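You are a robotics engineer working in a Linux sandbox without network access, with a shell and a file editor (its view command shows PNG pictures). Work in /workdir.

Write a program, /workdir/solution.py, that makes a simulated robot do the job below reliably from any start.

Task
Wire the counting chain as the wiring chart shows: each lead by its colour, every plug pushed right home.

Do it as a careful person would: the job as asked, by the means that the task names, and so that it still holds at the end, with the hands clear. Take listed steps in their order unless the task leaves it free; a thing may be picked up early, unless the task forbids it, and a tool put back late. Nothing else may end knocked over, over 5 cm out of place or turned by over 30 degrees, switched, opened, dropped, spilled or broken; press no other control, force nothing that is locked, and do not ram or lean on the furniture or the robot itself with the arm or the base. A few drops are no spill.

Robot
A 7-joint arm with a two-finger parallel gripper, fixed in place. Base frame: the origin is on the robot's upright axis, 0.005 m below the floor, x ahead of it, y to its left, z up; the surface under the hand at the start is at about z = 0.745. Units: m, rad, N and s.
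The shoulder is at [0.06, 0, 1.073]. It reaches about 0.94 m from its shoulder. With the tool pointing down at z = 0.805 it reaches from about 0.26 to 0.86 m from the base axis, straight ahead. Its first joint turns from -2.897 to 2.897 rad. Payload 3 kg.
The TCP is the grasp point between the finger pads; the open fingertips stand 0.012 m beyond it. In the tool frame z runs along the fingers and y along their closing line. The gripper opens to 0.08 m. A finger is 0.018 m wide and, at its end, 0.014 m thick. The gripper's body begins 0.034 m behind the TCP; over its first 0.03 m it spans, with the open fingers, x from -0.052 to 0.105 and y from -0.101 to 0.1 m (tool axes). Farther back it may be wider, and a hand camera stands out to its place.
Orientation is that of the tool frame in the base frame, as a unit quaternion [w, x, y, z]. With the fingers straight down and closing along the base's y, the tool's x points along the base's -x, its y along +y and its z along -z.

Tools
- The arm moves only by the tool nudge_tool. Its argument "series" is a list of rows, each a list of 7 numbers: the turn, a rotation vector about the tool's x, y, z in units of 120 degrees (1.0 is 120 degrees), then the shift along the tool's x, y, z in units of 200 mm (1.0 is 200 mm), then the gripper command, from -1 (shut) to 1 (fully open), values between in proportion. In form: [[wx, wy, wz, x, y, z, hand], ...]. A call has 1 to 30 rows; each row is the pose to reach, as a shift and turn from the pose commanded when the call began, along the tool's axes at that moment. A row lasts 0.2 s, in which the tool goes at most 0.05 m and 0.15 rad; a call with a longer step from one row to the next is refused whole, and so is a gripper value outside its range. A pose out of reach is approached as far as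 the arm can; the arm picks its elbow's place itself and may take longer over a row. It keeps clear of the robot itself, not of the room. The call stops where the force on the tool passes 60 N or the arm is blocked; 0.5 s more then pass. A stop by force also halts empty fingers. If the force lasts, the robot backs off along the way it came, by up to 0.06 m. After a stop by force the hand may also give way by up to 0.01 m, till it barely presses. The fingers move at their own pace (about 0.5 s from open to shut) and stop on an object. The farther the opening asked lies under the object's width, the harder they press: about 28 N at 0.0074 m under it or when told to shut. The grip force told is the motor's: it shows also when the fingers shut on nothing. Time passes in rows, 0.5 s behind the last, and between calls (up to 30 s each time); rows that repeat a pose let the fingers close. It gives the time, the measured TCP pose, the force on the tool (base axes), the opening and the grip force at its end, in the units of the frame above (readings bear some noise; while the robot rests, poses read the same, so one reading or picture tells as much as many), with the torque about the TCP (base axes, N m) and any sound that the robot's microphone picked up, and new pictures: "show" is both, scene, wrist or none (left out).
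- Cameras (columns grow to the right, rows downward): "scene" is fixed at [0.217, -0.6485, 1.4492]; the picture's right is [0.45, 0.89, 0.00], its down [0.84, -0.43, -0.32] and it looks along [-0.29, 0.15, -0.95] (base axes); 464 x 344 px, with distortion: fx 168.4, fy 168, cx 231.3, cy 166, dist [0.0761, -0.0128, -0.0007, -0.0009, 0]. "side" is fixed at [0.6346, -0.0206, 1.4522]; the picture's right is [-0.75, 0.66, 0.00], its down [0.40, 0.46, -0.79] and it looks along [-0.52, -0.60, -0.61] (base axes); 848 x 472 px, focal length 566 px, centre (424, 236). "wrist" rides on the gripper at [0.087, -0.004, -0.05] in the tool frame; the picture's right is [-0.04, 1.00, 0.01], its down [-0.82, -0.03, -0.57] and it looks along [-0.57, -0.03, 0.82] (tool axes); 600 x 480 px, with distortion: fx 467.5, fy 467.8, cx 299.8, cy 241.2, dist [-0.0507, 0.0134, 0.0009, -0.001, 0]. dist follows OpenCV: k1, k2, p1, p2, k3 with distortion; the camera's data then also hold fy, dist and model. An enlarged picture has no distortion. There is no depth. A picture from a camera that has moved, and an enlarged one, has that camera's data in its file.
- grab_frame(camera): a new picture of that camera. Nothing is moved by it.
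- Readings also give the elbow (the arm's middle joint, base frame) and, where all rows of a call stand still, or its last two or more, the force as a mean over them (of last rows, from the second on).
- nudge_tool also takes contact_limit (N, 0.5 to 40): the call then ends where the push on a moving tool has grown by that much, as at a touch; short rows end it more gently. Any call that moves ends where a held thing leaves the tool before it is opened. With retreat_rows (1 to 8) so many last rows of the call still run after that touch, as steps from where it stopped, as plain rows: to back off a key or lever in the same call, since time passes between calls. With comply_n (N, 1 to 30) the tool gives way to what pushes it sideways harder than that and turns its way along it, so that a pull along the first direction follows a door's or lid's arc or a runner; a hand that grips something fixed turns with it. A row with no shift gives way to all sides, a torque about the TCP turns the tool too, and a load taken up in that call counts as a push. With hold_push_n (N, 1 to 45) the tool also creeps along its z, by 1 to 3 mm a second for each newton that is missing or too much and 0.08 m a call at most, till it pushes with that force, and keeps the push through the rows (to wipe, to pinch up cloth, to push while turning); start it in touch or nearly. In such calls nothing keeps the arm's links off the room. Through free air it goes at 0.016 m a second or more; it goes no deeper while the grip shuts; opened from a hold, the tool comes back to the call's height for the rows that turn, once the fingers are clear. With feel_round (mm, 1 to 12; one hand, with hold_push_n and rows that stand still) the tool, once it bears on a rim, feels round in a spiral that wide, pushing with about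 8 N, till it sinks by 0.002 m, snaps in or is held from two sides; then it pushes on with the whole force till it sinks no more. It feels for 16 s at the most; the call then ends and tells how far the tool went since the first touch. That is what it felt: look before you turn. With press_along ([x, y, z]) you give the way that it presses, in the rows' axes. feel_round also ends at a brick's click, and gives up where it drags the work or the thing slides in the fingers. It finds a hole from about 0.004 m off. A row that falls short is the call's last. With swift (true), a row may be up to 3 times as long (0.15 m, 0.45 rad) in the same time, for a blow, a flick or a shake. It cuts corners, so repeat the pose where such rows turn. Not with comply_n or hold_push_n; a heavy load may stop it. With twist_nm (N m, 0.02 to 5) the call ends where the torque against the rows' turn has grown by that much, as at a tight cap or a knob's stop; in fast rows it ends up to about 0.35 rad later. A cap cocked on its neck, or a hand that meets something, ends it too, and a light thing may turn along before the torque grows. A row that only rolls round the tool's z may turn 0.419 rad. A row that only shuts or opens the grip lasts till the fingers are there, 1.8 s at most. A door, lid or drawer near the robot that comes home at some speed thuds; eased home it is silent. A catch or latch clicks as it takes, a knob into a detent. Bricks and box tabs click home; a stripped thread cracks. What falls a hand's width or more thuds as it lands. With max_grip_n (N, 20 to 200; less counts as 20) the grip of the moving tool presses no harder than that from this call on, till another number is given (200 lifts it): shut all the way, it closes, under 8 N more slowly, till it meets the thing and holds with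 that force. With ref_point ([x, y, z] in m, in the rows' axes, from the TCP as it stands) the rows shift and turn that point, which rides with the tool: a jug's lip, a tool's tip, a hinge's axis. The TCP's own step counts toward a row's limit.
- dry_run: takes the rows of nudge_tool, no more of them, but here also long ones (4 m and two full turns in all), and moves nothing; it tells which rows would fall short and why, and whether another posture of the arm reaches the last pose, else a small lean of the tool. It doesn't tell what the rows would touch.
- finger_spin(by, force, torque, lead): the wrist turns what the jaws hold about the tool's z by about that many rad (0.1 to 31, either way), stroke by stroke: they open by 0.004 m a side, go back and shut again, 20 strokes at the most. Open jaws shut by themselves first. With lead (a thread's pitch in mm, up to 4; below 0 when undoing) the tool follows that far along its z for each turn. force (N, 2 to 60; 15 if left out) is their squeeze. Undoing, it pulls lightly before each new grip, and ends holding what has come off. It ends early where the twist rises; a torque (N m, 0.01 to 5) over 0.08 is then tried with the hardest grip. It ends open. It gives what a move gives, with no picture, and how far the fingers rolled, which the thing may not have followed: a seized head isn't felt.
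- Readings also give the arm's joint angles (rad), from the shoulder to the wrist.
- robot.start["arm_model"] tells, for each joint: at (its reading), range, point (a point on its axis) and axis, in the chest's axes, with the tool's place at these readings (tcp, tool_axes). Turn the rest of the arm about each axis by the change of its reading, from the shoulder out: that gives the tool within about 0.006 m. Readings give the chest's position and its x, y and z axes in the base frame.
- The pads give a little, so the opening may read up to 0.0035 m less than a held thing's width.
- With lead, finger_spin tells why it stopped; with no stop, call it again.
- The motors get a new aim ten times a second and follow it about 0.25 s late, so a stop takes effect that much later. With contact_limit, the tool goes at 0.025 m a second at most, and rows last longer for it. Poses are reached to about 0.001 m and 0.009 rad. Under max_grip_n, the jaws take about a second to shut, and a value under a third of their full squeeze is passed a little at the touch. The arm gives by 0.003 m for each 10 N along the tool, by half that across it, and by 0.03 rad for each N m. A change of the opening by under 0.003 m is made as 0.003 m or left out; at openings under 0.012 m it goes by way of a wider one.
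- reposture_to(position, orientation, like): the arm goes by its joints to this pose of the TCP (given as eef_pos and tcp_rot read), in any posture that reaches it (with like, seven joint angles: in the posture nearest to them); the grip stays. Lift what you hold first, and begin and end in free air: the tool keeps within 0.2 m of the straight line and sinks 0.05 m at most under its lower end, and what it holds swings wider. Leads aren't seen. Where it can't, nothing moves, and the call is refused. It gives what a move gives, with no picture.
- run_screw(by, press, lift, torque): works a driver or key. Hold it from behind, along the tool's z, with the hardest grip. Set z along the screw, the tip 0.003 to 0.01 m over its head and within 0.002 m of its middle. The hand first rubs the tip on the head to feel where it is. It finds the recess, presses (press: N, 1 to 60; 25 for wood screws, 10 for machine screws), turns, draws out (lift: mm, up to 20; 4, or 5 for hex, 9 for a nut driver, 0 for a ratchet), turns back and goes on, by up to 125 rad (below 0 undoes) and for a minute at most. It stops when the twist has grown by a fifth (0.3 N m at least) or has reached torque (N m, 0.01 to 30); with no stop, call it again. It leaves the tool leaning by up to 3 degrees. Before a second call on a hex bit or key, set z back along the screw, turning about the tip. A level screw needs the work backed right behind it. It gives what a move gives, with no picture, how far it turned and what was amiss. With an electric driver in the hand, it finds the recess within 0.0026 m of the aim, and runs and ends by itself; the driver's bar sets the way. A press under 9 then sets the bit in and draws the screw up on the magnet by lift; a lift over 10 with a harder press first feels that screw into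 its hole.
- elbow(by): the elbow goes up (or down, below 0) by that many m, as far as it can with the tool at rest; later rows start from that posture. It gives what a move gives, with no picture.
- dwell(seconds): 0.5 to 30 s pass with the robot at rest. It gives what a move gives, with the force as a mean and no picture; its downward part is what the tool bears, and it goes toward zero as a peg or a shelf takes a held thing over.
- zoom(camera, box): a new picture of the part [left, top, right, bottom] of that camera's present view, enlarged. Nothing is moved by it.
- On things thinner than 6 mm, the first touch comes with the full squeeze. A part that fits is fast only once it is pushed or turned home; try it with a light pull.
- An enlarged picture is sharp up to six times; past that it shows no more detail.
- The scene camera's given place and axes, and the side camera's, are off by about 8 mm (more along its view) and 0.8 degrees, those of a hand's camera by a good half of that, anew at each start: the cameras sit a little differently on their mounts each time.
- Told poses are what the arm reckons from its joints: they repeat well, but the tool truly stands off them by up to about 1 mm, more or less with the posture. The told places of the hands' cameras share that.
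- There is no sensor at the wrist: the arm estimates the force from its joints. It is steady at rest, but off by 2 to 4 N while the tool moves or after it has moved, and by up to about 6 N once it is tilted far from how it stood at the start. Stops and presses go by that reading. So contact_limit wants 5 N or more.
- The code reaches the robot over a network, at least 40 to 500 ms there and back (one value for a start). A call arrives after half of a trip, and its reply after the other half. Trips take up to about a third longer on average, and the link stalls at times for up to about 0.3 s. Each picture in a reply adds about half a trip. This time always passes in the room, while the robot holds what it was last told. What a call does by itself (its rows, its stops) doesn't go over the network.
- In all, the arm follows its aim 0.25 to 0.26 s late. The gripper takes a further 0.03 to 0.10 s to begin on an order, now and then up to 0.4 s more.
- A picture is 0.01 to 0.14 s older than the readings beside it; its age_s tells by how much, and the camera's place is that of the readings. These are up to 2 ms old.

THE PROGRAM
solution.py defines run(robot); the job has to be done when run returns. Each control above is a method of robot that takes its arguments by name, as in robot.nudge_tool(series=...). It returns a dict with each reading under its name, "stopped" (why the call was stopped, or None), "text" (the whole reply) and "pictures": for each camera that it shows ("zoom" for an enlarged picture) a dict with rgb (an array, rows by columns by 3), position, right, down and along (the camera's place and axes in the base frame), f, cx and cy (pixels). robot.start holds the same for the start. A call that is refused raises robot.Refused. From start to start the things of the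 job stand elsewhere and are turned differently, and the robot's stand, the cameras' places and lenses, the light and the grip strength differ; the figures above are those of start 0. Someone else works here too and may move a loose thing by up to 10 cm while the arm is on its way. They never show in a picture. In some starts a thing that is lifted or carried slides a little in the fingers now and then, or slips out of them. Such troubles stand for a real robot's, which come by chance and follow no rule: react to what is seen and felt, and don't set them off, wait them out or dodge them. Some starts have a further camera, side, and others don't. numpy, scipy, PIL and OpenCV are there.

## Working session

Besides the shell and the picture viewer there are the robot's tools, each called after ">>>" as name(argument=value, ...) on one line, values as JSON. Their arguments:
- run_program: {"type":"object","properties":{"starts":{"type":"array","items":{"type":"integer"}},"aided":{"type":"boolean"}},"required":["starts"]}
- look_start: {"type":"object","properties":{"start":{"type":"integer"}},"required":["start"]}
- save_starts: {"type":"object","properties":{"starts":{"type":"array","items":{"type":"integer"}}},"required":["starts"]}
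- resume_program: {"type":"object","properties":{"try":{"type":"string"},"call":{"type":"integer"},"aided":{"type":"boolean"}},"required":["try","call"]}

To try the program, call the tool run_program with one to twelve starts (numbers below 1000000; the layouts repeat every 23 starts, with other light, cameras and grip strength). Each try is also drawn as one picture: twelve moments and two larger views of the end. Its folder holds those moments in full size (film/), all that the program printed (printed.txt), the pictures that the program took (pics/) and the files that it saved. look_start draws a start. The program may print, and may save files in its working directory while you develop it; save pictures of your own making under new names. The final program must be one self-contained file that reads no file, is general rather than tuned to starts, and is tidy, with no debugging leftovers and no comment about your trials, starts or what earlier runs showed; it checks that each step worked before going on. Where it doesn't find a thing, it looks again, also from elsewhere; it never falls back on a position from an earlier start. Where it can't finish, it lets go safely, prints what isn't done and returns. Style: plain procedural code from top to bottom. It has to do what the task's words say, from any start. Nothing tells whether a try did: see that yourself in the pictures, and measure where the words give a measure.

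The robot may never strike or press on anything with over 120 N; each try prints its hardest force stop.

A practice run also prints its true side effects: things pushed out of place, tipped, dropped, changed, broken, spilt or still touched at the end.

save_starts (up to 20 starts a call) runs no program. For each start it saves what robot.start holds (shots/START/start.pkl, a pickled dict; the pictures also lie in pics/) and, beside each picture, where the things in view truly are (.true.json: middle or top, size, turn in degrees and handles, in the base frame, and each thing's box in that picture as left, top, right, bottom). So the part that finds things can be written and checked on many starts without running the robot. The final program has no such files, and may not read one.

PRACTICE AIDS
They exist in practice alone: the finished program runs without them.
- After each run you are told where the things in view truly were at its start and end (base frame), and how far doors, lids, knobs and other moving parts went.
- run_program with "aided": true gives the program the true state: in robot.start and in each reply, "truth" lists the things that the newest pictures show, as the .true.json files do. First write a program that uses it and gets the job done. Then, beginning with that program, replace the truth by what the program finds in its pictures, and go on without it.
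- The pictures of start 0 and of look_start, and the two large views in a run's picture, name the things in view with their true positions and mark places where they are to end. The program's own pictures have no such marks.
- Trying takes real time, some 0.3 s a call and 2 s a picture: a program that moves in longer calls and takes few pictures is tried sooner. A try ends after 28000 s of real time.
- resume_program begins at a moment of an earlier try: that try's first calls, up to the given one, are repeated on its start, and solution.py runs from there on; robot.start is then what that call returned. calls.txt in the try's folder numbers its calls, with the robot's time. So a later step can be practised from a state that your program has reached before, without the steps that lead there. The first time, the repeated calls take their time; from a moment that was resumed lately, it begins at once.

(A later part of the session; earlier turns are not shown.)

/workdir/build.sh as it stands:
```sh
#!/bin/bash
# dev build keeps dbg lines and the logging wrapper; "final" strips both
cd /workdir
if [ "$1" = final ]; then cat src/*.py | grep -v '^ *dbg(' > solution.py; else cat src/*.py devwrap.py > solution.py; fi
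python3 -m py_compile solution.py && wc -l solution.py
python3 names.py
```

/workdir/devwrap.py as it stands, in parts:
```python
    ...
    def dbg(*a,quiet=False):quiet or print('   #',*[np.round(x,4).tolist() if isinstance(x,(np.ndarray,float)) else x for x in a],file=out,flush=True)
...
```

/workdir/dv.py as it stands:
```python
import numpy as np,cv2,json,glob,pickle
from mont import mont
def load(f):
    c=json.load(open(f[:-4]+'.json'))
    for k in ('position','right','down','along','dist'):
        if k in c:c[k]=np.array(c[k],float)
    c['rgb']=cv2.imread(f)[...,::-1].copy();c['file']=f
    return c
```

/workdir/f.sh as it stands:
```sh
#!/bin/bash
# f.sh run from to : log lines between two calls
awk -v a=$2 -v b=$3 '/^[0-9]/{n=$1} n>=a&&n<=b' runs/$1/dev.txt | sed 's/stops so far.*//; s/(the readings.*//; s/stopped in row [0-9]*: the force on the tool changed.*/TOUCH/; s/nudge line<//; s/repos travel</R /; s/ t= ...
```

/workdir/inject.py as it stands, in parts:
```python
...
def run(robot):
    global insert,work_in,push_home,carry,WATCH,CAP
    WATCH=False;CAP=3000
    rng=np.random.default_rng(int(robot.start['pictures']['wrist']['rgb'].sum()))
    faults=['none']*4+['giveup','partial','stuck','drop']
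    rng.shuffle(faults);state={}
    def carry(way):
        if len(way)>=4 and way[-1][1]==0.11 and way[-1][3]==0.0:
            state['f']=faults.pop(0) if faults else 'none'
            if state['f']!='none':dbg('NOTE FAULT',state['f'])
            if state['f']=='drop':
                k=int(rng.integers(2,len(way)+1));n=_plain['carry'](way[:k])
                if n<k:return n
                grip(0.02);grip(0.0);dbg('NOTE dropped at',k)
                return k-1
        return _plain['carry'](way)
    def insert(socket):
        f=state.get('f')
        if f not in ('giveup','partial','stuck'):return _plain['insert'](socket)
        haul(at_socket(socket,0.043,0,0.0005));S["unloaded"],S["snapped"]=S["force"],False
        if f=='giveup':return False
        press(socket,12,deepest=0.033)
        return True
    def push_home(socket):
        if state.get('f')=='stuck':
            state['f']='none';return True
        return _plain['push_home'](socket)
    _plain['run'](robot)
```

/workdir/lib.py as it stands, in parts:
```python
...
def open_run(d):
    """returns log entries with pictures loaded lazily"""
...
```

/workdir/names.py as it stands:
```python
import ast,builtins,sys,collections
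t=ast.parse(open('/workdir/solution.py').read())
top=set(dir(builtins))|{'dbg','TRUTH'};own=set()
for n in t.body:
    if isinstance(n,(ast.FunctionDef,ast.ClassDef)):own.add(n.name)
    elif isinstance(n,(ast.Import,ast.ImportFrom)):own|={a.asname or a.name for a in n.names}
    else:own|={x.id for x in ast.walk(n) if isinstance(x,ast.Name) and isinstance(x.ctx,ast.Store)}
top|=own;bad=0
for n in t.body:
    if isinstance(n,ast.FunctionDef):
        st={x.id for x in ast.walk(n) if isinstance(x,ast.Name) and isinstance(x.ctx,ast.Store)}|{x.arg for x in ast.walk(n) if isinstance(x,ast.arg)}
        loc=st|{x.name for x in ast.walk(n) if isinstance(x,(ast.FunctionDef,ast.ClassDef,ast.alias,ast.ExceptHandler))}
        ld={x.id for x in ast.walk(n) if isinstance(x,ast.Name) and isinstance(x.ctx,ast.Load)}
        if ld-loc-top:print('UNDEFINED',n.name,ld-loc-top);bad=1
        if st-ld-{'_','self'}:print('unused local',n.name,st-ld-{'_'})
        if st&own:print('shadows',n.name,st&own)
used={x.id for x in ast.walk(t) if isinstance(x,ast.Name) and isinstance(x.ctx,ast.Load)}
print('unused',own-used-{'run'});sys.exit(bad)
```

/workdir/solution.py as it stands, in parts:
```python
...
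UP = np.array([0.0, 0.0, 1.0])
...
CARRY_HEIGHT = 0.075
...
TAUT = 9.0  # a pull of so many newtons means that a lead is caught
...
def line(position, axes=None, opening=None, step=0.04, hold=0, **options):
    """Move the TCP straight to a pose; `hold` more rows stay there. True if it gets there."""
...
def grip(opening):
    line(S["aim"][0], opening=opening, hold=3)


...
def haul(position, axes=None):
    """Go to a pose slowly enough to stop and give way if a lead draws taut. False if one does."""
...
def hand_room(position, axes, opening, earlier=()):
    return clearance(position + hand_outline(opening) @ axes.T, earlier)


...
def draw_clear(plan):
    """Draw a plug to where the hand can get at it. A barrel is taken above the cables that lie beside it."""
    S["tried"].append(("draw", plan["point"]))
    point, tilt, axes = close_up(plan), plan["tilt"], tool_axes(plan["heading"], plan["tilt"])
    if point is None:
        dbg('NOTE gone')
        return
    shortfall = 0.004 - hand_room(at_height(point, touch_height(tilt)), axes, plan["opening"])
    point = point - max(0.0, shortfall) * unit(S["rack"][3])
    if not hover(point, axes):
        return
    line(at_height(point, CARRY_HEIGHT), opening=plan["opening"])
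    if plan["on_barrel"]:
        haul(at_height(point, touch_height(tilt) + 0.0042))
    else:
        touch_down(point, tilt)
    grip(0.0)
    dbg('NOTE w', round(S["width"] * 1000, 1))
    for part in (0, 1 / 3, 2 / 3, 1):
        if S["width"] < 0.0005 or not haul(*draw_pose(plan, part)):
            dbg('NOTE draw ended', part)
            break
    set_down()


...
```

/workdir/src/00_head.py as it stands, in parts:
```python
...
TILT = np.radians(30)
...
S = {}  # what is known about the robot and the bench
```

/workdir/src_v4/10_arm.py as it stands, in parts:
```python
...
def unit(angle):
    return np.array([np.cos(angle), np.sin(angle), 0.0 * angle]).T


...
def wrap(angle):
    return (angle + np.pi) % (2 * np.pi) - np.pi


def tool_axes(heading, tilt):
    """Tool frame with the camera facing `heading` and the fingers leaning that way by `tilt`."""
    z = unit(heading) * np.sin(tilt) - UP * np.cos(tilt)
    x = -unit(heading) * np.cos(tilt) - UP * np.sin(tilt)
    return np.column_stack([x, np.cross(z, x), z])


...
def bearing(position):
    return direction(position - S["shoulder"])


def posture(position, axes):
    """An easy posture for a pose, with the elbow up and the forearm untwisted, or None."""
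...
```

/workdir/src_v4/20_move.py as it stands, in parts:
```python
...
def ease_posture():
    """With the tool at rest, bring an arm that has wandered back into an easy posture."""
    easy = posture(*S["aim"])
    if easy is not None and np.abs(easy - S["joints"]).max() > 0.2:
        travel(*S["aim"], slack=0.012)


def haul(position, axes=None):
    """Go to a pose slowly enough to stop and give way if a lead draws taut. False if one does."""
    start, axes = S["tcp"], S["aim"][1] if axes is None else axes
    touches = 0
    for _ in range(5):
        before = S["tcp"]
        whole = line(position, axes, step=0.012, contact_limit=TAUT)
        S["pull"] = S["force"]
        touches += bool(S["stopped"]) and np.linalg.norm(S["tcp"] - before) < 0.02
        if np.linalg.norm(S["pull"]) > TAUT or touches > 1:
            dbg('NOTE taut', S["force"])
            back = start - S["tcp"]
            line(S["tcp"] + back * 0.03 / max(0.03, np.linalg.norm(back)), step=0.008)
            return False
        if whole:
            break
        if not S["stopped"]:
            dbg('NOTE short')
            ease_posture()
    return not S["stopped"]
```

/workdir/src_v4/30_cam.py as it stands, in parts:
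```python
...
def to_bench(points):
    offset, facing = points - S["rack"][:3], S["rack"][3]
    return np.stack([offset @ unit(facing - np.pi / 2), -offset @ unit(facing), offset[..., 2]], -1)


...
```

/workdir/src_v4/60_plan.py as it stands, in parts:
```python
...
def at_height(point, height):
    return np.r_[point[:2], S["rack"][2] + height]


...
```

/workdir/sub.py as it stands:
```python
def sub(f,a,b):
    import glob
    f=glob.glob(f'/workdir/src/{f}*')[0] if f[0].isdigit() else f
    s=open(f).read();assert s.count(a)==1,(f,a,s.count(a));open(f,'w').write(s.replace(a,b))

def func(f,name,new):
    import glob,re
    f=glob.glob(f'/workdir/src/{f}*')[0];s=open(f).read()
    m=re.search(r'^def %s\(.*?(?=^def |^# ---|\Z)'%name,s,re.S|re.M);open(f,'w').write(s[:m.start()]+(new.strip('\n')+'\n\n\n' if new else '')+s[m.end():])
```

```bash
cd /workdir && cat > body.py <<'E'
import pickle,glob,numpy as np
from scipy.spatial.transform import Rotation as R
bad=[];good=[]
for d in sorted(glob.glob('runs/0[123][0478]_start*')):
    if d[5:8] not in ('017','018','020','024','030'):continue
    try:L=pickle.load(open(d+'/log.pkl','rb'))
    except Exception:continue
    sh=L['S']['shoulder'];z0=L['S']['rack'][2];last=None
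    for i,(n,kw,r,st) in enumerate(L['log']):
        if 'eef_pos' not in r:continue
        p=np.array(r['eef_pos']);w,x,y,z=r['tcp_rot'];A=R.from_quat([x,y,z,w]).as_matrix()
        rad=np.hypot(*(p-sh)[:2]);sl=(np.arctan2(-A[0,1],A[1,1])-np.arctan2(*(p-sh)[1::-1])+np.pi)%(2*np.pi)-np.pi
        row=(d[5:],i+1,st[2],round(rad,3),round(p[2]-z0,3),round(sl,2),np.round(r['joint angles'],2).tolist())
        if "robot's body" in r['text']:
            if last is None or i-last>12:bad.append(row)
            last=i
        elif st[1:3]==['haul','carry'] and p[2]-z0>0.29:good.append(row)
for b in bad:print(*b)
print('good');good.sort(key=lambda g:g[3]-0.1*np.cos(g[5]))
for g in good[:12]:print(*g)
print(np.percentile([g[3]-0.1*np.cos(g[5]) for g in good],[1,5,10,25,50]))
E
python3 body.py
```

```text
018_start136 313 carry 0.446 0.354 -0.19 [2.82, 0.69, -2.43, 2.7, 0.64, 0.54, -0.24]
030_start2305 685 carry 0.456 0.364 -0.84 [2.85, 0.65, -2.34, 2.57, 0.1, 0.7, 0.81]
030_start3011 487 carry 0.447 0.352 -0.15 [2.55, 0.86, -2.21, 2.65, 0.98, 0.73, -0.52]
good
017_start129 306 carry 0.362 0.48 0.22 [-2.33, 1.16, 2.58, 2.61, -0.66, 1.12, 0.32]
020_start2314 343 carry 0.363 0.48 0.21 [-2.32, 1.15, 2.59, 2.61, -0.66, 1.11, 0.33]
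024_start3004 363 carry 0.363 0.48 0.21 [-2.33, 1.16, 2.59, 2.61, -0.66, 1.11, 0.32]
030_start3012 555 carry 0.374 0.48 0.34 [-2.43, 1.18, 2.5, 2.58, -0.7, 1.13, 0.22]
020_start2310 254 carry 0.387 0.48 0.04 [-2.2, 0.98, 2.67, 2.59, -0.59, 0.99, 0.41]
017_start125 398 carry 0.392 0.479 0.06 [-2.22, 0.97, 2.66, 2.59, -0.59, 0.98, 0.39]
024_start3004 358 carry 0.389 0.3 0.3 [-2.22, 0.77, 2.42, 2.92, -0.67, 0.43, 0.1]
017_start129 301 carry 0.39 0.3 0.31 [-2.21, 0.78, 2.41, 2.92, -0.66, 0.43, 0.08]
020_start2314 338 carry 0.391 0.3 0.31 [-2.2, 0.77, 2.41, 2.92, -0.67, 0.42, 0.09]
017_start134 329 carry 0.401 0.48 0.11 [-1.31, -0.82, -0.17, 2.55, -0.12, 0.88, -0.01]
030_start3009 541 carry 0.403 0.481 -0.02 [0.98, 0.92, -2.67, 2.52, 0.58, 1.0, -0.42]
030_start3003 516 carry 0.401 0.48 -0.21 [0.3, -0.8, 0.09, 2.59, -0.06, 0.84, 0.25]
[0.31054496 0.36876393 0.40688546 0.43832547 0.47853385]
```

```bash
cd /workdir && ./build.sh >/dev/null; cat > body2.py <<'E'
from lib import *
import glob,pickle
L,pics=open_run('runs/024_start3004')
f=S['rack'][3]
for h in (0.3,0.4,0.48):
  for sl in (0,0.8,1.5):
    o=[]
    for r in np.arange(0.40,0.66,0.04):
        p=at_height(S['shoulder']+r*unit(f),h);j=posture(p,tool_axes(f+sl,TILT))
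        o.append('%.2f:%s'%(r,'-' if j is None else '%.2f'%j[1]))
    print(h,sl,*o)
from scipy.spatial.transform import Rotation as R
fl=[];ok=[]
for d in sorted(glob.glob('runs/0*_start*')):
    if d[5:8] not in ('017','018','020','024','030'):continue
    L=pickle.load(open(d+'/log.pkl','rb'));sh=L['S']['shoulder'];z0=L['S']['rack'][2];was=False;S['rack']=L['S']['rack']
    for i,(n,kw,r,st) in enumerate(L['log']):
        if 'eef_pos' not in r:continue
        now=abs(r['joint angles'][2])>2.0
        p=np.array(r['eef_pos']);w,x,y,z=r['tcp_rot'];A=R.from_quat([x,y,z,w]).as_matrix()
        rad=np.hypot(*(p-sh)[:2]);sl=wrap(np.arctan2(-A[0,1],A[1,1])-np.arctan2(*(p-sh)[1::-1]))
        if now and not was:fl.append('%s:%s r%.2f h%.2f s%.1f v%.2f'%(d[-4:],st[2][:5],rad,p[2]-z0,sl,to_bench(p)[1]))
        was=now
print(len(fl),'; '.join(fl))
E
python3 body2.py
```

```text
0.3 0 0.40:-0.61 0.44:-0.45 0.48:-0.32 0.52:-0.20 0.56:-0.08 0.60:0.03 0.64:0.13
0.3 0.8 0.40:-0.65 0.44:-0.52 0.48:-0.41 0.52:-0.32 0.56:-0.04 0.60:0.07 0.64:0.21
0.3 1.5 0.40:-0.49 0.44:-0.31 0.48:-0.13 0.52:-0.01 0.56:0.10 0.60:0.23 0.64:0.38
0.4 0 0.40:-0.78 0.44:-0.63 0.48:-0.48 0.52:-0.35 0.56:-0.23 0.60:-0.11 0.64:0.01
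0.4 0.8 0.40:-0.76 0.44:-0.62 0.48:-0.49 0.52:-0.35 0.56:-0.18 0.60:-0.04 0.64:0.08
0.4 1.5 0.40:-0.58 0.44:-0.43 0.48:-0.25 0.52:-0.11 0.56:0.02 0.60:0.14 0.64:0.28
0.48 0 0.40:-0.81 0.44:-0.67 0.48:-0.54 0.52:-0.41 0.56:-0.28 0.60:-0.16 0.64:-0.04
0.48 0.8 0.40:-0.78 0.44:-0.65 0.48:-0.51 0.52:-0.38 0.56:-0.22 0.60:-0.08 0.64:0.05
0.48 1.5 0.40:-0.59 0.44:-0.44 0.48:-0.28 0.52:-0.13 0.56:-0.00 0.60:0.13 0.64:0.28
109 t124:carry r0.52 h0.30 s-1.0 v0.18; t125:carry r0.51 h0.30 s0.3 v0.18; t125:carry r0.54 h0.48 s1.2 v0.16; t125:carry r0.45 h0.30 s-1.2 v0.26; t125:carry r0.44 h0.30 s0.4 v0.31; t126:carry r0.49 h0.30 s0.5 v0.27; t127:carry r0.46 h0.30 s-0.5 v0.27; t127:carry r0.42 h0.30 s-0.9 v0.32; t129:carry r0.39 h0.30 s0.3 v0.32; t129:ease_ r0.49 h0.30 s0.8 v0.21; t130:carry r0.50 h0.30 s0.1 v0.21; t130:carry r0.41 h0.30 s0.6 v0.31; t130:carry r0.48 h0.30 s-1.1 v0.23; t130:carry r0.47 h0.30 s-1.2 v0.22; t130:carry r0.48 h0.30 s0.9 v0.21; t130:carry r0.52 h0.30 s0.5 v0.26; t132:carry r0.51 h0.30 s-0.6 v0.22; t133:carry r0.60 h0.48 s-0.7 v0.14; t133:carry r0.47 h0.30 s-0.8 v0.23; t135:carry r0.42 h0.30 s-0.6 v0.32; t136:carry r0.46 h0.30 s-0.2 v0.32; t136:pick_ r0.37 h0.16 s-0.7 v0.36; t136:carry r0.44 h0.30 s-1.1 v0.32; t137:carry r0.54 h0.30 s-0.7 v0.14; t137:carry r0.42 h0.30 s-0.7 v0.25; t137:carry r0.49 h0.30 s0.6 v0.21; t140:carry r0.52 h0.30 s-0.5 v0.21; t141:carry r0.53 h0.30 s-0.9 v0.16; t141:carry r0.45 h0.30 s0.9 v0.25; t142:carry r0.46 h0.30 s-0.9 v0.25; t142:carry r0.45 h0.30 s-0.9 v0.28; t142:carry r0.50 h0.30 s0.8 v0.21; t145:carry r0.40 h0.30 s-0.6 v0.32; t146:carry r0.40 h0.30 s-0.7 v0.32; t146:carry r0.52 h0.30 s0.8 v0.21; t147:carry r0.52 h0.30 s-1.0 v0.19; t147:carry r0.44 h0.30 s0.5 v0.27; t130:carry r0.50 h0.30 s0.1 v0.21; t130:carry r0.47 h0.30 s-1.2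 v0.22; t130:carry r0.48 h0.30 s0.9 v0.21; t130:carry r0.52 h0.30 s0.5 v0.26; 2302:carry r0.52 h0.30 s-0.4 v0.21; 2304:carry r0.47 h0.30 s-0.9 v0.24; 2304:carry r0.47 h0.30 s-1.2 v0.25; 2304:carry r0.50 h0.30 s0.8 v0.21; 2305:carry r0.49 h0.30 s-1.0 v0.23; 2305:carry r0.40 h0.30 s-0.4 v0.32; 2306:carry r0.60 h0.48 s-0.8 v0.15; 2308:carry r0.40 h0.30 s-0.6 v0.32; 2308:carry r0.52 h0.30 s0.8 v0.21; 2310:carry r0.50 h0.30 s0.2 v0.18; 2310:carry r0.46 h0.30 s0.4 v0.30; 2310:carry r0.44 h0.30 s-1.1 v0.27; 2312:carry r0.46 h0.30 s-0.7 v0.27; 2312:carry r0.43 h0.30 s-1.0 v0.30; 2314:carry r0.48 h0.30 s-1.1 v0.23; 2314:carry r0.39 h0.30 s0.3 v0.32; 2314:carry r0.50 h0.30 s0.7 v0.21; 2318:carry r0.51 h0.30 s-0.9 v0.19; 2318:carry r0.47 h0.30 s-0.8 v0.23; t130:carry r0.50 h0.30 s0.1 v0.21; t130:carry r0.48 h0.30 s-1.2 v0.22; t130:carry r0.53 h0.30 s0.5 v0.25; t133:carry r0.60 h0.48 s-0.7 v0.14; t133:carry r0.47 h0.30 s-0.8 v0.23; t145:carry r0.40 h0.30 s-0.6 v0.32; 2305:carry r0.50 h0.30 s0.6 v0.26; 2323:carry r0.60 h0.48 s-0.7 v0.14; 2323:carry r0.51 h0.30 s-0.8 v0.21; 3001:carry r0.49 h0.30 s-0.9 v0.27; 3002:carry r0.46 h0.30 s-0.8 v0.26; 3002:carry r0.47 h0.14 s1.7 v0.28; 3002:carry r0.45 h0.30 s-1.0 v0.29; 3003:carry r0.53 h0.41 s-1.0 v0.19; 3003:carry r0.49 h0.30 s-0.7 v0.20; 3003:carry r0.50 h0.30 s0.6 v0.21; 3003:carry r0.54 h0.42 s-1.1 v0.18; 3004:carry r0.47 h0.30 s-1.0 v0.24; 3004:carry r0.39 h0.30 s0.3 v0.32; 3004:ease_ r0.49 h0.30 s0.8 v0.21; 3005:carry r0.47 h0.30 s-1.2 v0.22; 3005:carry r0.48 h0.30 s0.9 v0.21; 3007:carry r0.48 h0.30 s-0.5 v0.25; t130:carry r0.50 h0.48 s-0.5 v0.19; t130:carry r0.41 h0.30 s0.6 v0.32; t130:carry r0.47 h0.30 s-1.0 v0.23; t130:carry r0.47 h0.30 s-1.2 v0.22; t130:carry r0.48 h0.30 s0.9 v0.21; t130:carry r0.40 h0.30 s0.4 v0.29; t130:carry r0.52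 h0.30 s0.5 v0.26; 2305:carry r0.42 h0.30 s-0.5 v0.31; 2305:carry r0.48 h0.30 s-1.0 v0.32; 2305:carry r0.48 h0.30 s-1.0 v0.32; 2305:carry r0.47 h0.30 s-1.1 v0.32; 2323:carry r0.50 h0.30 s-0.6 v0.25; 2323:carry r0.53 h0.40 s1.1 v0.22; 3002:carry r0.46 h0.30 s-0.8 v0.26; 3002:carry r0.45 h0.30 s-1.1 v0.28; 3008:carry r0.60 h0.48 s-0.7 v0.14; 3008:carry r0.41 h0.30 s-1.0 v0.29; 3009:carry r0.45 h0.30 s-0.2 v0.32; 3009:carry r0.52 h0.30 s0.8 v0.21; 3010:carry r0.45 h0.30 s-0.8 v0.30; 3010:carry r0.42 h0.30 s-0.7 v0.32; 3011:carry r0.46 h0.30 s-0.2 v0.32; 3012:carry r0.42 h0.30 s-0.8 v0.25; 3012:carry r0.49 h0.30 s0.9 v0.19; 3012:carry r0.42 h0.30 s-0.7 v0.27; 3012:carry r0.40 h0.30 s0.5 v0.29
```

```bash
cd /workdir && python3 - <<'E'
from sub import *
sub('20','''        if not S["stopped"]:
            dbg('NOTE short')
            ease_posture()
''','''        if "robot's body" in S["text"]:
            dbg('NOTE body')
            position = position + 0.06 * unit(bearing(position))
        elif not S["stopped"]:
            dbg('NOTE short')
            ease_posture()
''')
sub('20','''    """Go to a pose slowly enough to stop and give way if a lead draws taut. False if one does."""
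''','''    """Go to a pose slowly enough to stop and give way if a lead draws taut. False if one does.

    Where the arm would come too near the robot's body, the pose is moved further out."""
''')
E
./build.sh && ./f.sh 030_start3008 0 999 | grep -B3 -A1 'NOTE taut' | cut -c1-100 | head -24
```

```text
1484 solution.py
unused local run {'self', 'start', 'Refused'}
unused set()
303 haul<set_down p=[211.9,229.4,25.6] F=[0.2,-2.1,0.8] w=12.7 TOUCH
304 haul<set_down p=[211.7,230.1,23.7] F=[1.3,-1.9,0.9] w=12.7 TOUCH
305 haul<set_down p=[211.8,230.1,23.4] F=[0.3,-1.3,1.5] w=12.7 TOUCH
   # NOTE taut [-0.3,-1.3,1.5]
306 haul<set_down p=[211.8,230.5,53.7] F=[-0.6,-0.1,0.6] w=12.7  
--
366 R ease_posture<carry p=[211.3,230.0,130.4] F=[1.1,-3.0,2.4] w=12.7 dq=0.05 dp=0.8  
   # way 1 
367 haul<set_down p=[211.8,229.1,22.7] F=[-0.3,-0.1,10.3] w=12.7  
   # NOTE taut [0.3,-0.1,10.3]
368 haul<set_down p=[211.1,229.4,52.2] F=[3.4,-1.4,1.8] w=12.7  
--
529 haul<carry p=[-146.3,332.9,39.3] F=[-0.4,1.0,0.4] w=0.0  
530 haul<set_down p=[-146.4,332.6,27.9] F=[0.3,1.0,2.6] w=0.0 TOUCH
531 haul<set_down p=[-146.2,332.7,26.5] F=[1.3,2.3,2.2] w=0.0 TOUCH
   # NOTE taut [-1.3,2.3,2.2]
532 haul<set_down p=[-145.8,333.0,39.5] F=[1.6,1.2,0.9] w=0.0  
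```

```bash
cd /workdir && python3 - <<'E'
from sub import *
func('70','set_down','''
def empty_handed():
    return S["width"] < 0.0005


def set_down():
    """Lower what the fingers hold to the table, as far as there is room, and let go."""
    for height in () if empty_handed() else (0.02, 0.045, CARRY_HEIGHT, 0.13):
        low = at_height(S["aim"][0], height)
        if hand_room(low, S["axes"], 0.03) > 0.003:
            if haul(low + 0.015 * UP):
                line(low, step=0.003, contact_limit=TAUT)
            break
    grip(S["width"] + 0.014)
''')
sub('70','if S["width"] < 0.0005 or not haul(','if empty_handed() or not haul(')
E
./build.sh && sed -i "s/faults=\['none'\]\*4+\['giveup','partial','stuck','drop'\]/faults=['none']*4+['giveup','partial','stuck','drop']/" inject.py && cat src/*.py inject.py devwrap.py > solution.py && python3 -m py_compile solution.py && echo ok
```

```text
1489 solution.py
unused local run {'start', 'self', 'Refused'}
unused set()
ok
```

```bash
cd /workdir && python3 - <<'E'
from sub import *
sub('70','''    return S["width"] < 0.0005
''','''    return S["opening"] > 0 or S["width"] < 0.0005
''')
E
./build.sh && cat src/*.py inject.py devwrap.py > solution.py && python3 -m py_compile solution.py && echo ok
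```

```text
1489 solution.py
unused local run {'self', 'start', 'Refused'}
unused set()
ok
```

>>> run_program(starts=[3011,136,3015,3016,3017,3018,3019,3020,3021,3022,3023,3024], aided=true)

```text
start 3011: the program ran to its end; ended at 1227 s after 596 calls; force stops 0; side effects: none; picture: runs/031_start3011/film.png
truly, at the start (base frame, m): red lead middle [0.678, -0.083, 0.745]; red plug middle [0.775, 0.114, 0.748], turned -40.0 degrees; red plug middle [0.653, -0.29, 0.748], turned -164.0 degrees; yellow lead middle [0.733, 0.12, 0.744]; yellow plug middle [0.75, 0.341, 0.748], turned -28.0 degrees; yellow plug middle [0.763, -0.097, 0.748], turned -170.0 degrees; blue lead middle [0.423, 0.158, 0.744]; blue plug middle [0.527, 0.335, 0.748], turned -72.0 degrees; blue plug middle [0.433, -0.059, 0.748], turned -164.0 degrees; green lead middle [0.635, -0.03, 0.744]; green plug middle [0.605, 0.15, 0.748], turned -126.0 degrees; green plug middle [0.569, -0.235, 0.748], turned -170.0 degrees
truly, at the end (base frame, m): red lead middle [0.681, 0.298, 0.762]; red plug middle [0.798, 0.244, 0.786], turned 87.0 degrees; red plug middle [0.803, 0.341, 0.786], turned 86.0 degrees; yellow lead middle [0.682, 0.07, 0.759]; yellow plug middle [0.794, 0.178, 0.786], turned 64.0 degrees; yellow plug middle [0.782, -0.046, 0.786], turned -92.0 degrees; blue lead middle [0.675, -0.005, 0.763]; blue plug middle [0.79, 0.099, 0.786], turned -64.0 degrees; blue plug middle [0.779, -0.112, 0.786], turned 113.0 degrees; green lead middle [0.677, -0.086, 0.761]; green plug middle [0.774, -0.209, 0.786], turned -67.0 degrees; green plug middle [0.787, 0.033, 0.786], turned -97.0 degrees

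start 136: the program ran to its end; ended at 1180 s after 643 calls; force stops 0; side effects: none; picture: runs/031_start136/film.png
truly, at the start (base frame, m): red lead middle [0.677, -0.081, 0.745]; red plug middle [0.774, 0.114, 0.748], turned -44.0 degrees; red plug middle [0.653, -0.287, 0.748], turned -162.0 degrees; yellow lead middle [0.733, 0.122, 0.744]; yellow plug middle [0.751, 0.343, 0.748], turned -29.0 degrees; yellow plug middle [0.763, -0.095, 0.748], turned -169.0 degrees; blue lead middle [0.423, 0.158, 0.744]; blue plug middle [0.526, 0.333, 0.748], turned -76.0 degrees; blue plug middle [0.433, -0.059, 0.748], turned 69.0 degrees; green lead middle [0.635, -0.03, 0.744]; green plug middle [0.605, 0.149, 0.748], turned -123.0 degrees; green plug middle [0.569, -0.235, 0.748], turned -169.0 degrees
truly, at the end (base frame, m): red lead middle [0.683, 0.293, 0.761]; red plug middle [0.798, 0.244, 0.786], turned 86.0 degrees; red plug middle [0.803, 0.34, 0.786], turned -138.0 degrees; yellow lead middle [0.683, 0.062, 0.761]; yellow plug middle [0.783, -0.046, 0.786], turned 86.0 degrees; yellow plug middle [0.794, 0.178, 0.786], turned -93.0 degrees; blue lead middle [0.675, -0.006, 0.763]; blue plug middle [0.79, 0.099, 0.786], turned 9.0 degrees; blue plug middle [0.779, -0.112, 0.786], turned -160.0 degrees; green lead middle [0.68, -0.076, 0.762]; green plug middle [0.774, -0.209, 0.786], turned 65.0 degrees; green plug middle [0.787, 0.033, 0.786], turned 69.0 degrees

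start 3015: the program ran to its end; ended at 1166 s after 569 calls; force stops 0; side effects: none; picture: runs/031_start3015/film.png
truly, at the start (base frame, m): red lead middle [-0.045, -0.548, 0.745]; red plug middle [0.169, -0.563, 0.749], turned -124.0 degrees; red plug middle [-0.249, -0.606, 0.749], turned -97.0 degrees; yellow lead middle [0.061, -0.611, 0.745]; yellow plug middle [0.271, -0.613, 0.749], turned 122.0 degrees; yellow plug middle [-0.116, -0.679, 0.749], turned -57.0 degrees; blue lead middle [-0.056, -0.501, 0.747]; blue plug middle [0.162, -0.506, 0.749], turned -98.0 degrees; blue plug middle [-0.264, -0.506, 0.749], turned 138.0 degrees; green lead middle [0.212, -0.701, 0.745]; green plug middle [0.425, -0.649, 0.749], turned 139.0 degrees; green plug middle [0.005, -0.65, 0.749], turned -133.0 degrees
truly, at the end (base frame, m): red lead middle [0.308, -0.611, 0.763]; red plug middle [0.359, -0.732, 0.787], turned -53.0 degrees; red plug middle [0.263, -0.725, 0.787], turned -5.0 degrees; yellow lead middle [0.084, -0.604, 0.764]; yellow plug middle [-0.027, -0.704, 0.787], turned -130.0 degrees; yellow plug middle [0.197, -0.72, 0.787], turned -3.0 degrees; blue lead middle [0.023, -0.598, 0.764]; blue plug middle [-0.093, -0.699, 0.787], turned -51.0 degrees; blue plug middle [0.118, -0.714, 0.787], turned 40.0 degrees; green lead middle [-0.063, -0.597, 0.76]; green plug middle [-0.189, -0.692, 0.787], turned -57.0 degrees; green plug middle [0.052, -0.709, 0.787], turned -3.0 degrees

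start 3016: the program ran to its end; ended at 1476 s after 768 calls; force stops 0; side effects: none; picture: runs/031_start3016/film.png
truly, at the start (base frame, m): red lead middle [0.665, 0.011, 0.751]; red plug middle [0.706, 0.232, 0.756], turned -4.0 degrees; red plug middle [0.625, -0.211, 0.756], turned -173.0 degrees; yellow lead middle [0.624, 0.149, 0.752]; yellow plug middle [0.687, 0.319, 0.756], turned -98.0 degrees; yellow plug middle [0.723, -0.031, 0.756], turned -50.0 degrees; blue lead middle [0.519, 0.026, 0.752]; blue plug middle [0.459, 0.236, 0.756], turned 7.0 degrees; blue plug middle [0.487, -0.17, 0.756], turned 146.0 degrees; green lead middle [0.535, 0.138, 0.753]; green plug middle [0.535, 0.339, 0.756], turned -152.0 degrees; green plug middle [0.439, -0.057, 0.756], turned -49.0 degrees; sample vial middle [0.448, -0.645, 0.993], turned -107.0 degrees
truly, at the end (base frame, m): red lead middle [0.667, 0.361, 0.768]; red plug middle [0.779, 0.301, 0.794], turned 84.0 degrees; red plug middle [0.789, 0.398, 0.794], turned -159.0 degrees; yellow lead middle [0.657, 0.127, 0.764]; yellow plug middle [0.748, 0.013, 0.794], turned -94.0 degrees; yellow plug middle [0.772, 0.236, 0.794], turned -96.0 degrees; blue lead middle [0.643, 0.062, 0.769]; blue plug middle [0.763, 0.157, 0.794], turned -2.0 degrees; blue plug middle [0.741, -0.053, 0.794], turned -171.0 degrees; green lead middle [0.64, -0.023, 0.768]; green plug middle [0.731, -0.149, 0.794], turned 78.0 degrees; green plug middle [0.756, 0.091, 0.794], turned 116.0 degrees

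start 3017: the program ran to its end; ended at 1451 s after 681 calls; force stops 0; side effects: none; picture: runs/031_start3017/film.png
truly, at the start (base frame, m): red lead middle [0.611, 0.146, 0.743]; red plug middle [0.66, 0.362, 0.748], turned -142.0 degrees; red plug middle [0.603, -0.072, 0.748], turned -177.0 degrees; yellow lead middle [0.682, 0.311, 0.743]; yellow plug middle [0.704, 0.534, 0.748], turned 156.0 degrees; yellow plug middle [0.637, 0.091, 0.748], turned -27.0 degrees; blue lead middle [0.519, 0.171, 0.745]; blue plug middle [0.466, 0.389, 0.748], turned 12.0 degrees; blue plug middle [0.575, -0.046, 0.748], turned -157.0 degrees; green lead middle [0.512, 0.198, 0.746]; green plug middle [0.537, 0.416, 0.748], turned 171.0 degrees; green plug middle [0.512, -0.025, 0.748], turned -1.0 degrees
truly, at the end (base frame, m): red lead middle [0.597, 0.482, 0.761]; red plug middle [0.71, 0.546, 0.786], turned -117.0 degrees; red plug middle [0.718, 0.449, 0.786], turned 126.0 degrees; yellow lead middle [0.626, 0.253, 0.76]; yellow plug middle [0.74, 0.16, 0.786], turned 27.0 degrees; yellow plug middle [0.723, 0.383, 0.786], turned 95.0 degrees; blue lead middle [0.63, 0.182, 0.761]; blue plug middle [0.746, 0.094, 0.786], turned 13.0 degrees; blue plug middle [0.729, 0.304, 0.786], turned 95.0 degrees; green lead middle [0.642, 0.102, 0.762]; green plug middle [0.753, -0.003, 0.786], turned 50.0 degrees; green plug middle [0.734, 0.238, 0.786], turned 149.0 degrees

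start 3018: the program ran to its end; ended at 1509 s after 774 calls; force stops 0; side effects: none; picture: runs/031_start3018/film.png
truly, at the start (base frame, m): red lead middle [0.646, 0.248, 0.743]; red plug middle [0.677, 0.471, 0.747], turned -10.0 degrees; red plug middle [0.614, 0.025, 0.747], turned 176.0 degrees; yellow lead middle [0.687, 0.089, 0.744]; yellow plug middle [0.692, 0.311, 0.747], turned -85.0 degrees; yellow plug middle [0.737, -0.117, 0.747], turned -107.0 degrees; blue lead middle [0.55, 0.099, 0.743]; blue plug middle [0.449, 0.269, 0.747], turned -100.0 degrees; blue plug middle [0.543, -0.12, 0.747], turned -19.0 degrees; green lead middle [0.664, 0.072, 0.743]; green plug middle [0.713, 0.29, 0.747], turned 32.0 degrees; green plug middle [0.662, -0.146, 0.747], turned -171.0 degrees
truly, at the end (base frame, m): red lead middle [0.673, 0.366, 0.76]; red plug middle [0.793, 0.421, 0.785], turned -93.0 degrees; red plug middle [0.788, 0.323, 0.785], turned -159.0 degrees; yellow lead middle [0.676, 0.144, 0.76]; yellow plug middle [0.785, 0.258, 0.785], turned 27.0 degrees; yellow plug middle [0.774, 0.034, 0.785], turned -100.0 degrees; blue lead middle [0.668, 0.074, 0.761]; blue plug middle [0.781, 0.179, 0.785], turned -54.0 degrees; blue plug middle [0.77, -0.032, 0.785], turned 152.0 degrees; green lead middle [0.67, -0.004, 0.76]; green plug middle [0.777, 0.113, 0.785], turned 25.0 degrees; green plug middle [0.765, -0.129, 0.785], turned 166.0 degrees

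start 3019: the program ran to its end; ended at 1533 s after 688 calls; force stops 0; side effects: none; picture: runs/031_start3019/film.png
truly, at the start (base frame, m): red lead middle [0.607, 0.163, 0.753]; red plug middle [0.6, 0.384, 0.756], turned -14.0 degrees; red plug middle [0.588, -0.059, 0.756], turned 125.0 degrees; yellow lead middle [0.701, 0.331, 0.752]; yellow plug middle [0.66, 0.548, 0.756], turned -63.0 degrees; yellow plug middle [0.709, 0.107, 0.756], turned 179.0 degrees; blue lead middle [0.578, 0.072, 0.754]; blue plug middle [0.506, 0.283, 0.756], turned -146.0 degrees; blue plug middle [0.639, -0.141, 0.756], turned -7.0 degrees; green lead middle [0.65, 0.268, 0.753]; green plug middle [0.754, 0.464, 0.756], turned -124.0 degrees; green plug middle [0.627, 0.056, 0.756], turned -75.0 degrees
truly, at the end (base frame, m): red lead middle [0.65, 0.386, 0.77]; red plug middle [0.769, 0.442, 0.794], turned 1.0 degrees; red plug middle [0.763, 0.345, 0.794], turned 88.0 degrees; yellow lead middle [0.645, 0.172, 0.769]; yellow plug middle [0.745, 0.056, 0.794], turned 13.0 degrees; yellow plug middle [0.759, 0.279, 0.794], turned 91.0 degrees; blue lead middle [0.638, 0.099, 0.769]; blue plug middle [0.742, -0.01, 0.794], turned 86.0 degrees; blue plug middle [0.754, 0.2, 0.794], turned 155.0 degrees; green lead middle [0.639, 0.019, 0.769]; green plug middle [0.736, -0.107, 0.794], turned 87.0 degrees; green plug middle [0.75, 0.134, 0.794], turned 87.0 degrees

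start 3020: the program ran to its end; ended at 1444 s after 689 calls; force stops 0; side effects: none; picture: runs/031_start3020/film.png
truly, at the start (base frame, m): red lead middle [0.631, 0.099, 0.748]; red plug middle [0.692, 0.291, 0.752], turned -35.0 degrees; red plug middle [0.691, -0.077, 0.752], turned 9.0 degrees; yellow lead middle [0.723, 0.214, 0.748]; yellow plug middle [0.688, 0.436, 0.752], turned 5.0 degrees; yellow plug middle [0.759, -0.008, 0.752], turned -4.0 degrees; blue lead middle [0.476, 0.055, 0.748]; blue plug middle [0.522, 0.262, 0.752], turned -55.0 degrees; blue plug middle [0.546, -0.142, 0.752], turned -51.0 degrees; green lead middle [0.565, 0.251, 0.748]; green plug middle [0.591, 0.475, 0.752], turned -158.0 degrees; green plug middle [0.54, 0.028, 0.752], turned -14.0 degrees
truly, at the end (base frame, m): red lead middle [0.624, 0.413, 0.764]; red plug middle [0.735, 0.485, 0.79], turned 91.0 degrees; red plug middle [0.742, 0.388, 0.79], turned 155.0 degrees; yellow lead middle [0.65, 0.195, 0.765]; yellow plug middle [0.763, 0.099, 0.79], turned 9.0 degrees; yellow plug middle [0.747, 0.322, 0.79], turned 96.0 degrees; blue lead middle [0.655, 0.134, 0.765]; blue plug middle [0.753, 0.244, 0.79], turned 95.0 degrees; blue plug middle [0.769, 0.033, 0.79], turned 94.0 degrees; green lead middle [0.664, 0.046, 0.763]; green plug middle [0.758, 0.178, 0.79], turned 11.0 degrees; green plug middle [0.776, -0.063, 0.79], turned 133.0 degrees

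start 3021: the program ran to its end; ended at 1530 s after 674 calls; force stops 0; side effects: none; picture: runs/031_start3021/film.png
truly, at the start (base frame, m): red lead middle [0.04, -0.659, 0.753]; red plug middle [0.26, -0.699, 0.756], turned 82.0 degrees; red plug middle [-0.171, -0.595, 0.756], turned -133.0 degrees; yellow lead middle [0.096, -0.656, 0.752]; yellow plug middle [0.315, -0.638, 0.756], turned -96.0 degrees; yellow plug middle [-0.127, -0.675, 0.756], turned 96.0 degrees; blue lead middle [0.071, -0.418, 0.752]; blue plug middle [0.288, -0.436, 0.756], turned 68.0 degrees; blue plug middle [-0.119, -0.5, 0.756], turned -62.0 degrees; green lead middle [0.182, -0.558, 0.752]; green plug middle [0.39, -0.504, 0.756], turned 123.0 degrees; green plug middle [-0.03, -0.51, 0.756], turned -124.0 degrees
truly, at the end (base frame, m): red lead middle [0.376, -0.623, 0.77]; red plug middle [0.447, -0.74, 0.794], turned -170.0 degrees; red plug middle [0.35, -0.733, 0.794], turned -4.0 degrees; yellow lead middle [0.183, -0.617, 0.774]; yellow plug middle [0.061, -0.712, 0.794], turned -4.0 degrees; yellow plug middle [0.285, -0.728, 0.795], turned -5.0 degrees; blue lead middle [0.1, -0.606, 0.769]; blue plug middle [-0.005, -0.707, 0.794], turned -30.0 degrees; blue plug middle [0.206, -0.722, 0.794], turned 85.0 degrees; green lead middle [0.021, -0.604, 0.769]; green plug middle [0.14, -0.717, 0.794], turned 179.0 degrees; green plug middle [-0.101, -0.7, 0.794], turned 92.0 degrees

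start 3022: the program ran to its end; ended at 1187 s after 584 calls; force stops 0; side effects: none; picture: runs/031_start3022/film.png
truly, at the start (base frame, m): red lead middle [0.582, 0.117, 0.746]; red plug middle [0.612, 0.323, 0.75], turned -139.0 degrees; red plug middle [0.605, -0.106, 0.749], turned -139.0 degrees; yellow lead middle [0.705, 0.154, 0.745]; yellow plug middle [0.633, 0.342, 0.75], turned -121.0 degrees; yellow plug middle [0.645, -0.052, 0.749], turned -29.0 degrees; blue lead middle [0.556, 0.26, 0.746]; blue plug middle [0.605, 0.474, 0.749], turned 179.0 degrees; blue plug middle [0.52, 0.046, 0.749], turned 19.0 degrees; green lead middle [0.567, 0.35, 0.745]; green plug middle [0.599, 0.571, 0.749], turned -39.0 degrees; green plug middle [0.552, 0.127, 0.749], turned -171.0 degrees
truly, at the end (base frame, m): red lead middle [0.617, 0.441, 0.762]; red plug middle [0.734, 0.499, 0.787], turned 12.0 degrees; red plug middle [0.737, 0.402, 0.787], turned 157.0 degrees; yellow lead middle [0.638, 0.224, 0.761]; yellow plug middle [0.739, 0.336, 0.787], turned 107.0 degrees; yellow plug middle [0.747, 0.112, 0.787], turned 100.0 degrees; blue lead middle [0.637, 0.145, 0.761]; blue plug middle [0.749, 0.046, 0.787], turned -12.0 degrees; blue plug middle [0.742, 0.257, 0.787], turned 109.0 degrees; green lead middle [0.644, 0.065, 0.763]; green plug middle [0.752, -0.051, 0.787], turned -40.0 degrees; green plug middle [0.744, 0.191, 0.787], turned 121.0 degrees

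start 3023: the program ran to its end; ended at 1363 s after 683 calls; force stops 0; side effects: none; picture: runs/031_start3023/film.png
truly, at the start (base frame, m): red lead middle [0.553, 0.108, 0.736]; red plug middle [0.614, 0.321, 0.74], turned -18.0 degrees; red plug middle [0.564, -0.112, 0.74], turned -178.0 degrees; yellow lead middle [0.689, 0.166, 0.736]; yellow plug middle [0.689, 0.386, 0.74], turned 17.0 degrees; yellow plug middle [0.638, -0.052, 0.74], turned 136.0 degrees; blue lead middle [0.412, 0.225, 0.736]; blue plug middle [0.358, 0.439, 0.74], turned -139.0 degrees; blue plug middle [0.441, 0.003, 0.74], turned -150.0 degrees; green lead middle [0.486, 0.231, 0.736]; green plug middle [0.494, 0.455, 0.74], turned 153.0 degrees; green plug middle [0.518, 0.012, 0.74], turned 3.0 degrees
truly, at the end (base frame, m): red lead middle [0.598, 0.396, 0.754]; red plug middle [0.713, 0.368, 0.778], turned -89.0 degrees; red plug middle [0.711, 0.465, 0.778], turned -75.0 degrees; yellow lead middle [0.609, 0.182, 0.754]; yellow plug middle [0.714, 0.302, 0.778], turned -89.0 degrees; yellow plug middle [0.719, 0.078, 0.778], turned -149.0 degrees; blue lead middle [0.608, 0.109, 0.754]; blue plug middle [0.716, 0.223, 0.778], turned -44.0 degrees; blue plug middle [0.72, 0.012, 0.778], turned 132.0 degrees; green lead middle [0.617, 0.029, 0.753]; green plug middle [0.722, -0.085, 0.778], turned 70.0 degrees; green plug middle [0.717, 0.157, 0.778], turned 136.0 degrees

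start 3024: the program ran to its end; ended at 1123 s after 579 calls; force stops 0; side effects: none; picture: runs/031_start3024/film.png
truly, at the start (base frame, m): red lead middle [0.732, -0.056, 0.751]; red plug middle [0.769, 0.161, 0.756], turned 127.0 degrees; red plug middle [0.771, -0.258, 0.756], turned -35.0 degrees; yellow lead middle [0.752, 0.031, 0.753]; yellow plug middle [0.785, 0.238, 0.756], turned 38.0 degrees; yellow plug middle [0.649, -0.168, 0.756], turned 81.0 degrees; blue lead middle [0.572, -0.027, 0.751]; blue plug middle [0.649, 0.175, 0.756], turned 128.0 degrees; blue plug middle [0.58, -0.245, 0.756], turned -12.0 degrees; green lead middle [0.73, 0.213, 0.754]; green plug middle [0.706, 0.432, 0.756], turned -157.0 degrees; green plug middle [0.795, 0.006, 0.756], turned 13.0 degrees
truly, at the end (base frame, m): red lead middle [0.702, 0.294, 0.769]; red plug middle [0.818, 0.253, 0.794], turned 85.0 degrees; red plug middle [0.822, 0.35, 0.794], turned 110.0 degrees; yellow lead middle [0.707, 0.082, 0.766]; yellow plug middle [0.815, 0.187, 0.793], turned -3.0 degrees; yellow plug middle [0.807, -0.037, 0.793], turned -147.0 degrees; blue lead middle [0.701, 0.001, 0.768]; blue plug middle [0.812, 0.108, 0.793], turned 87.0 degrees; blue plug middle [0.805, -0.102, 0.794], turned 87.0 degrees; green lead middle [0.704, -0.081, 0.766]; green plug middle [0.81, 0.042, 0.793], turned -47.0 degrees; green plug middle [0.801, -0.199, 0.793], turned 175.0 degrees
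```

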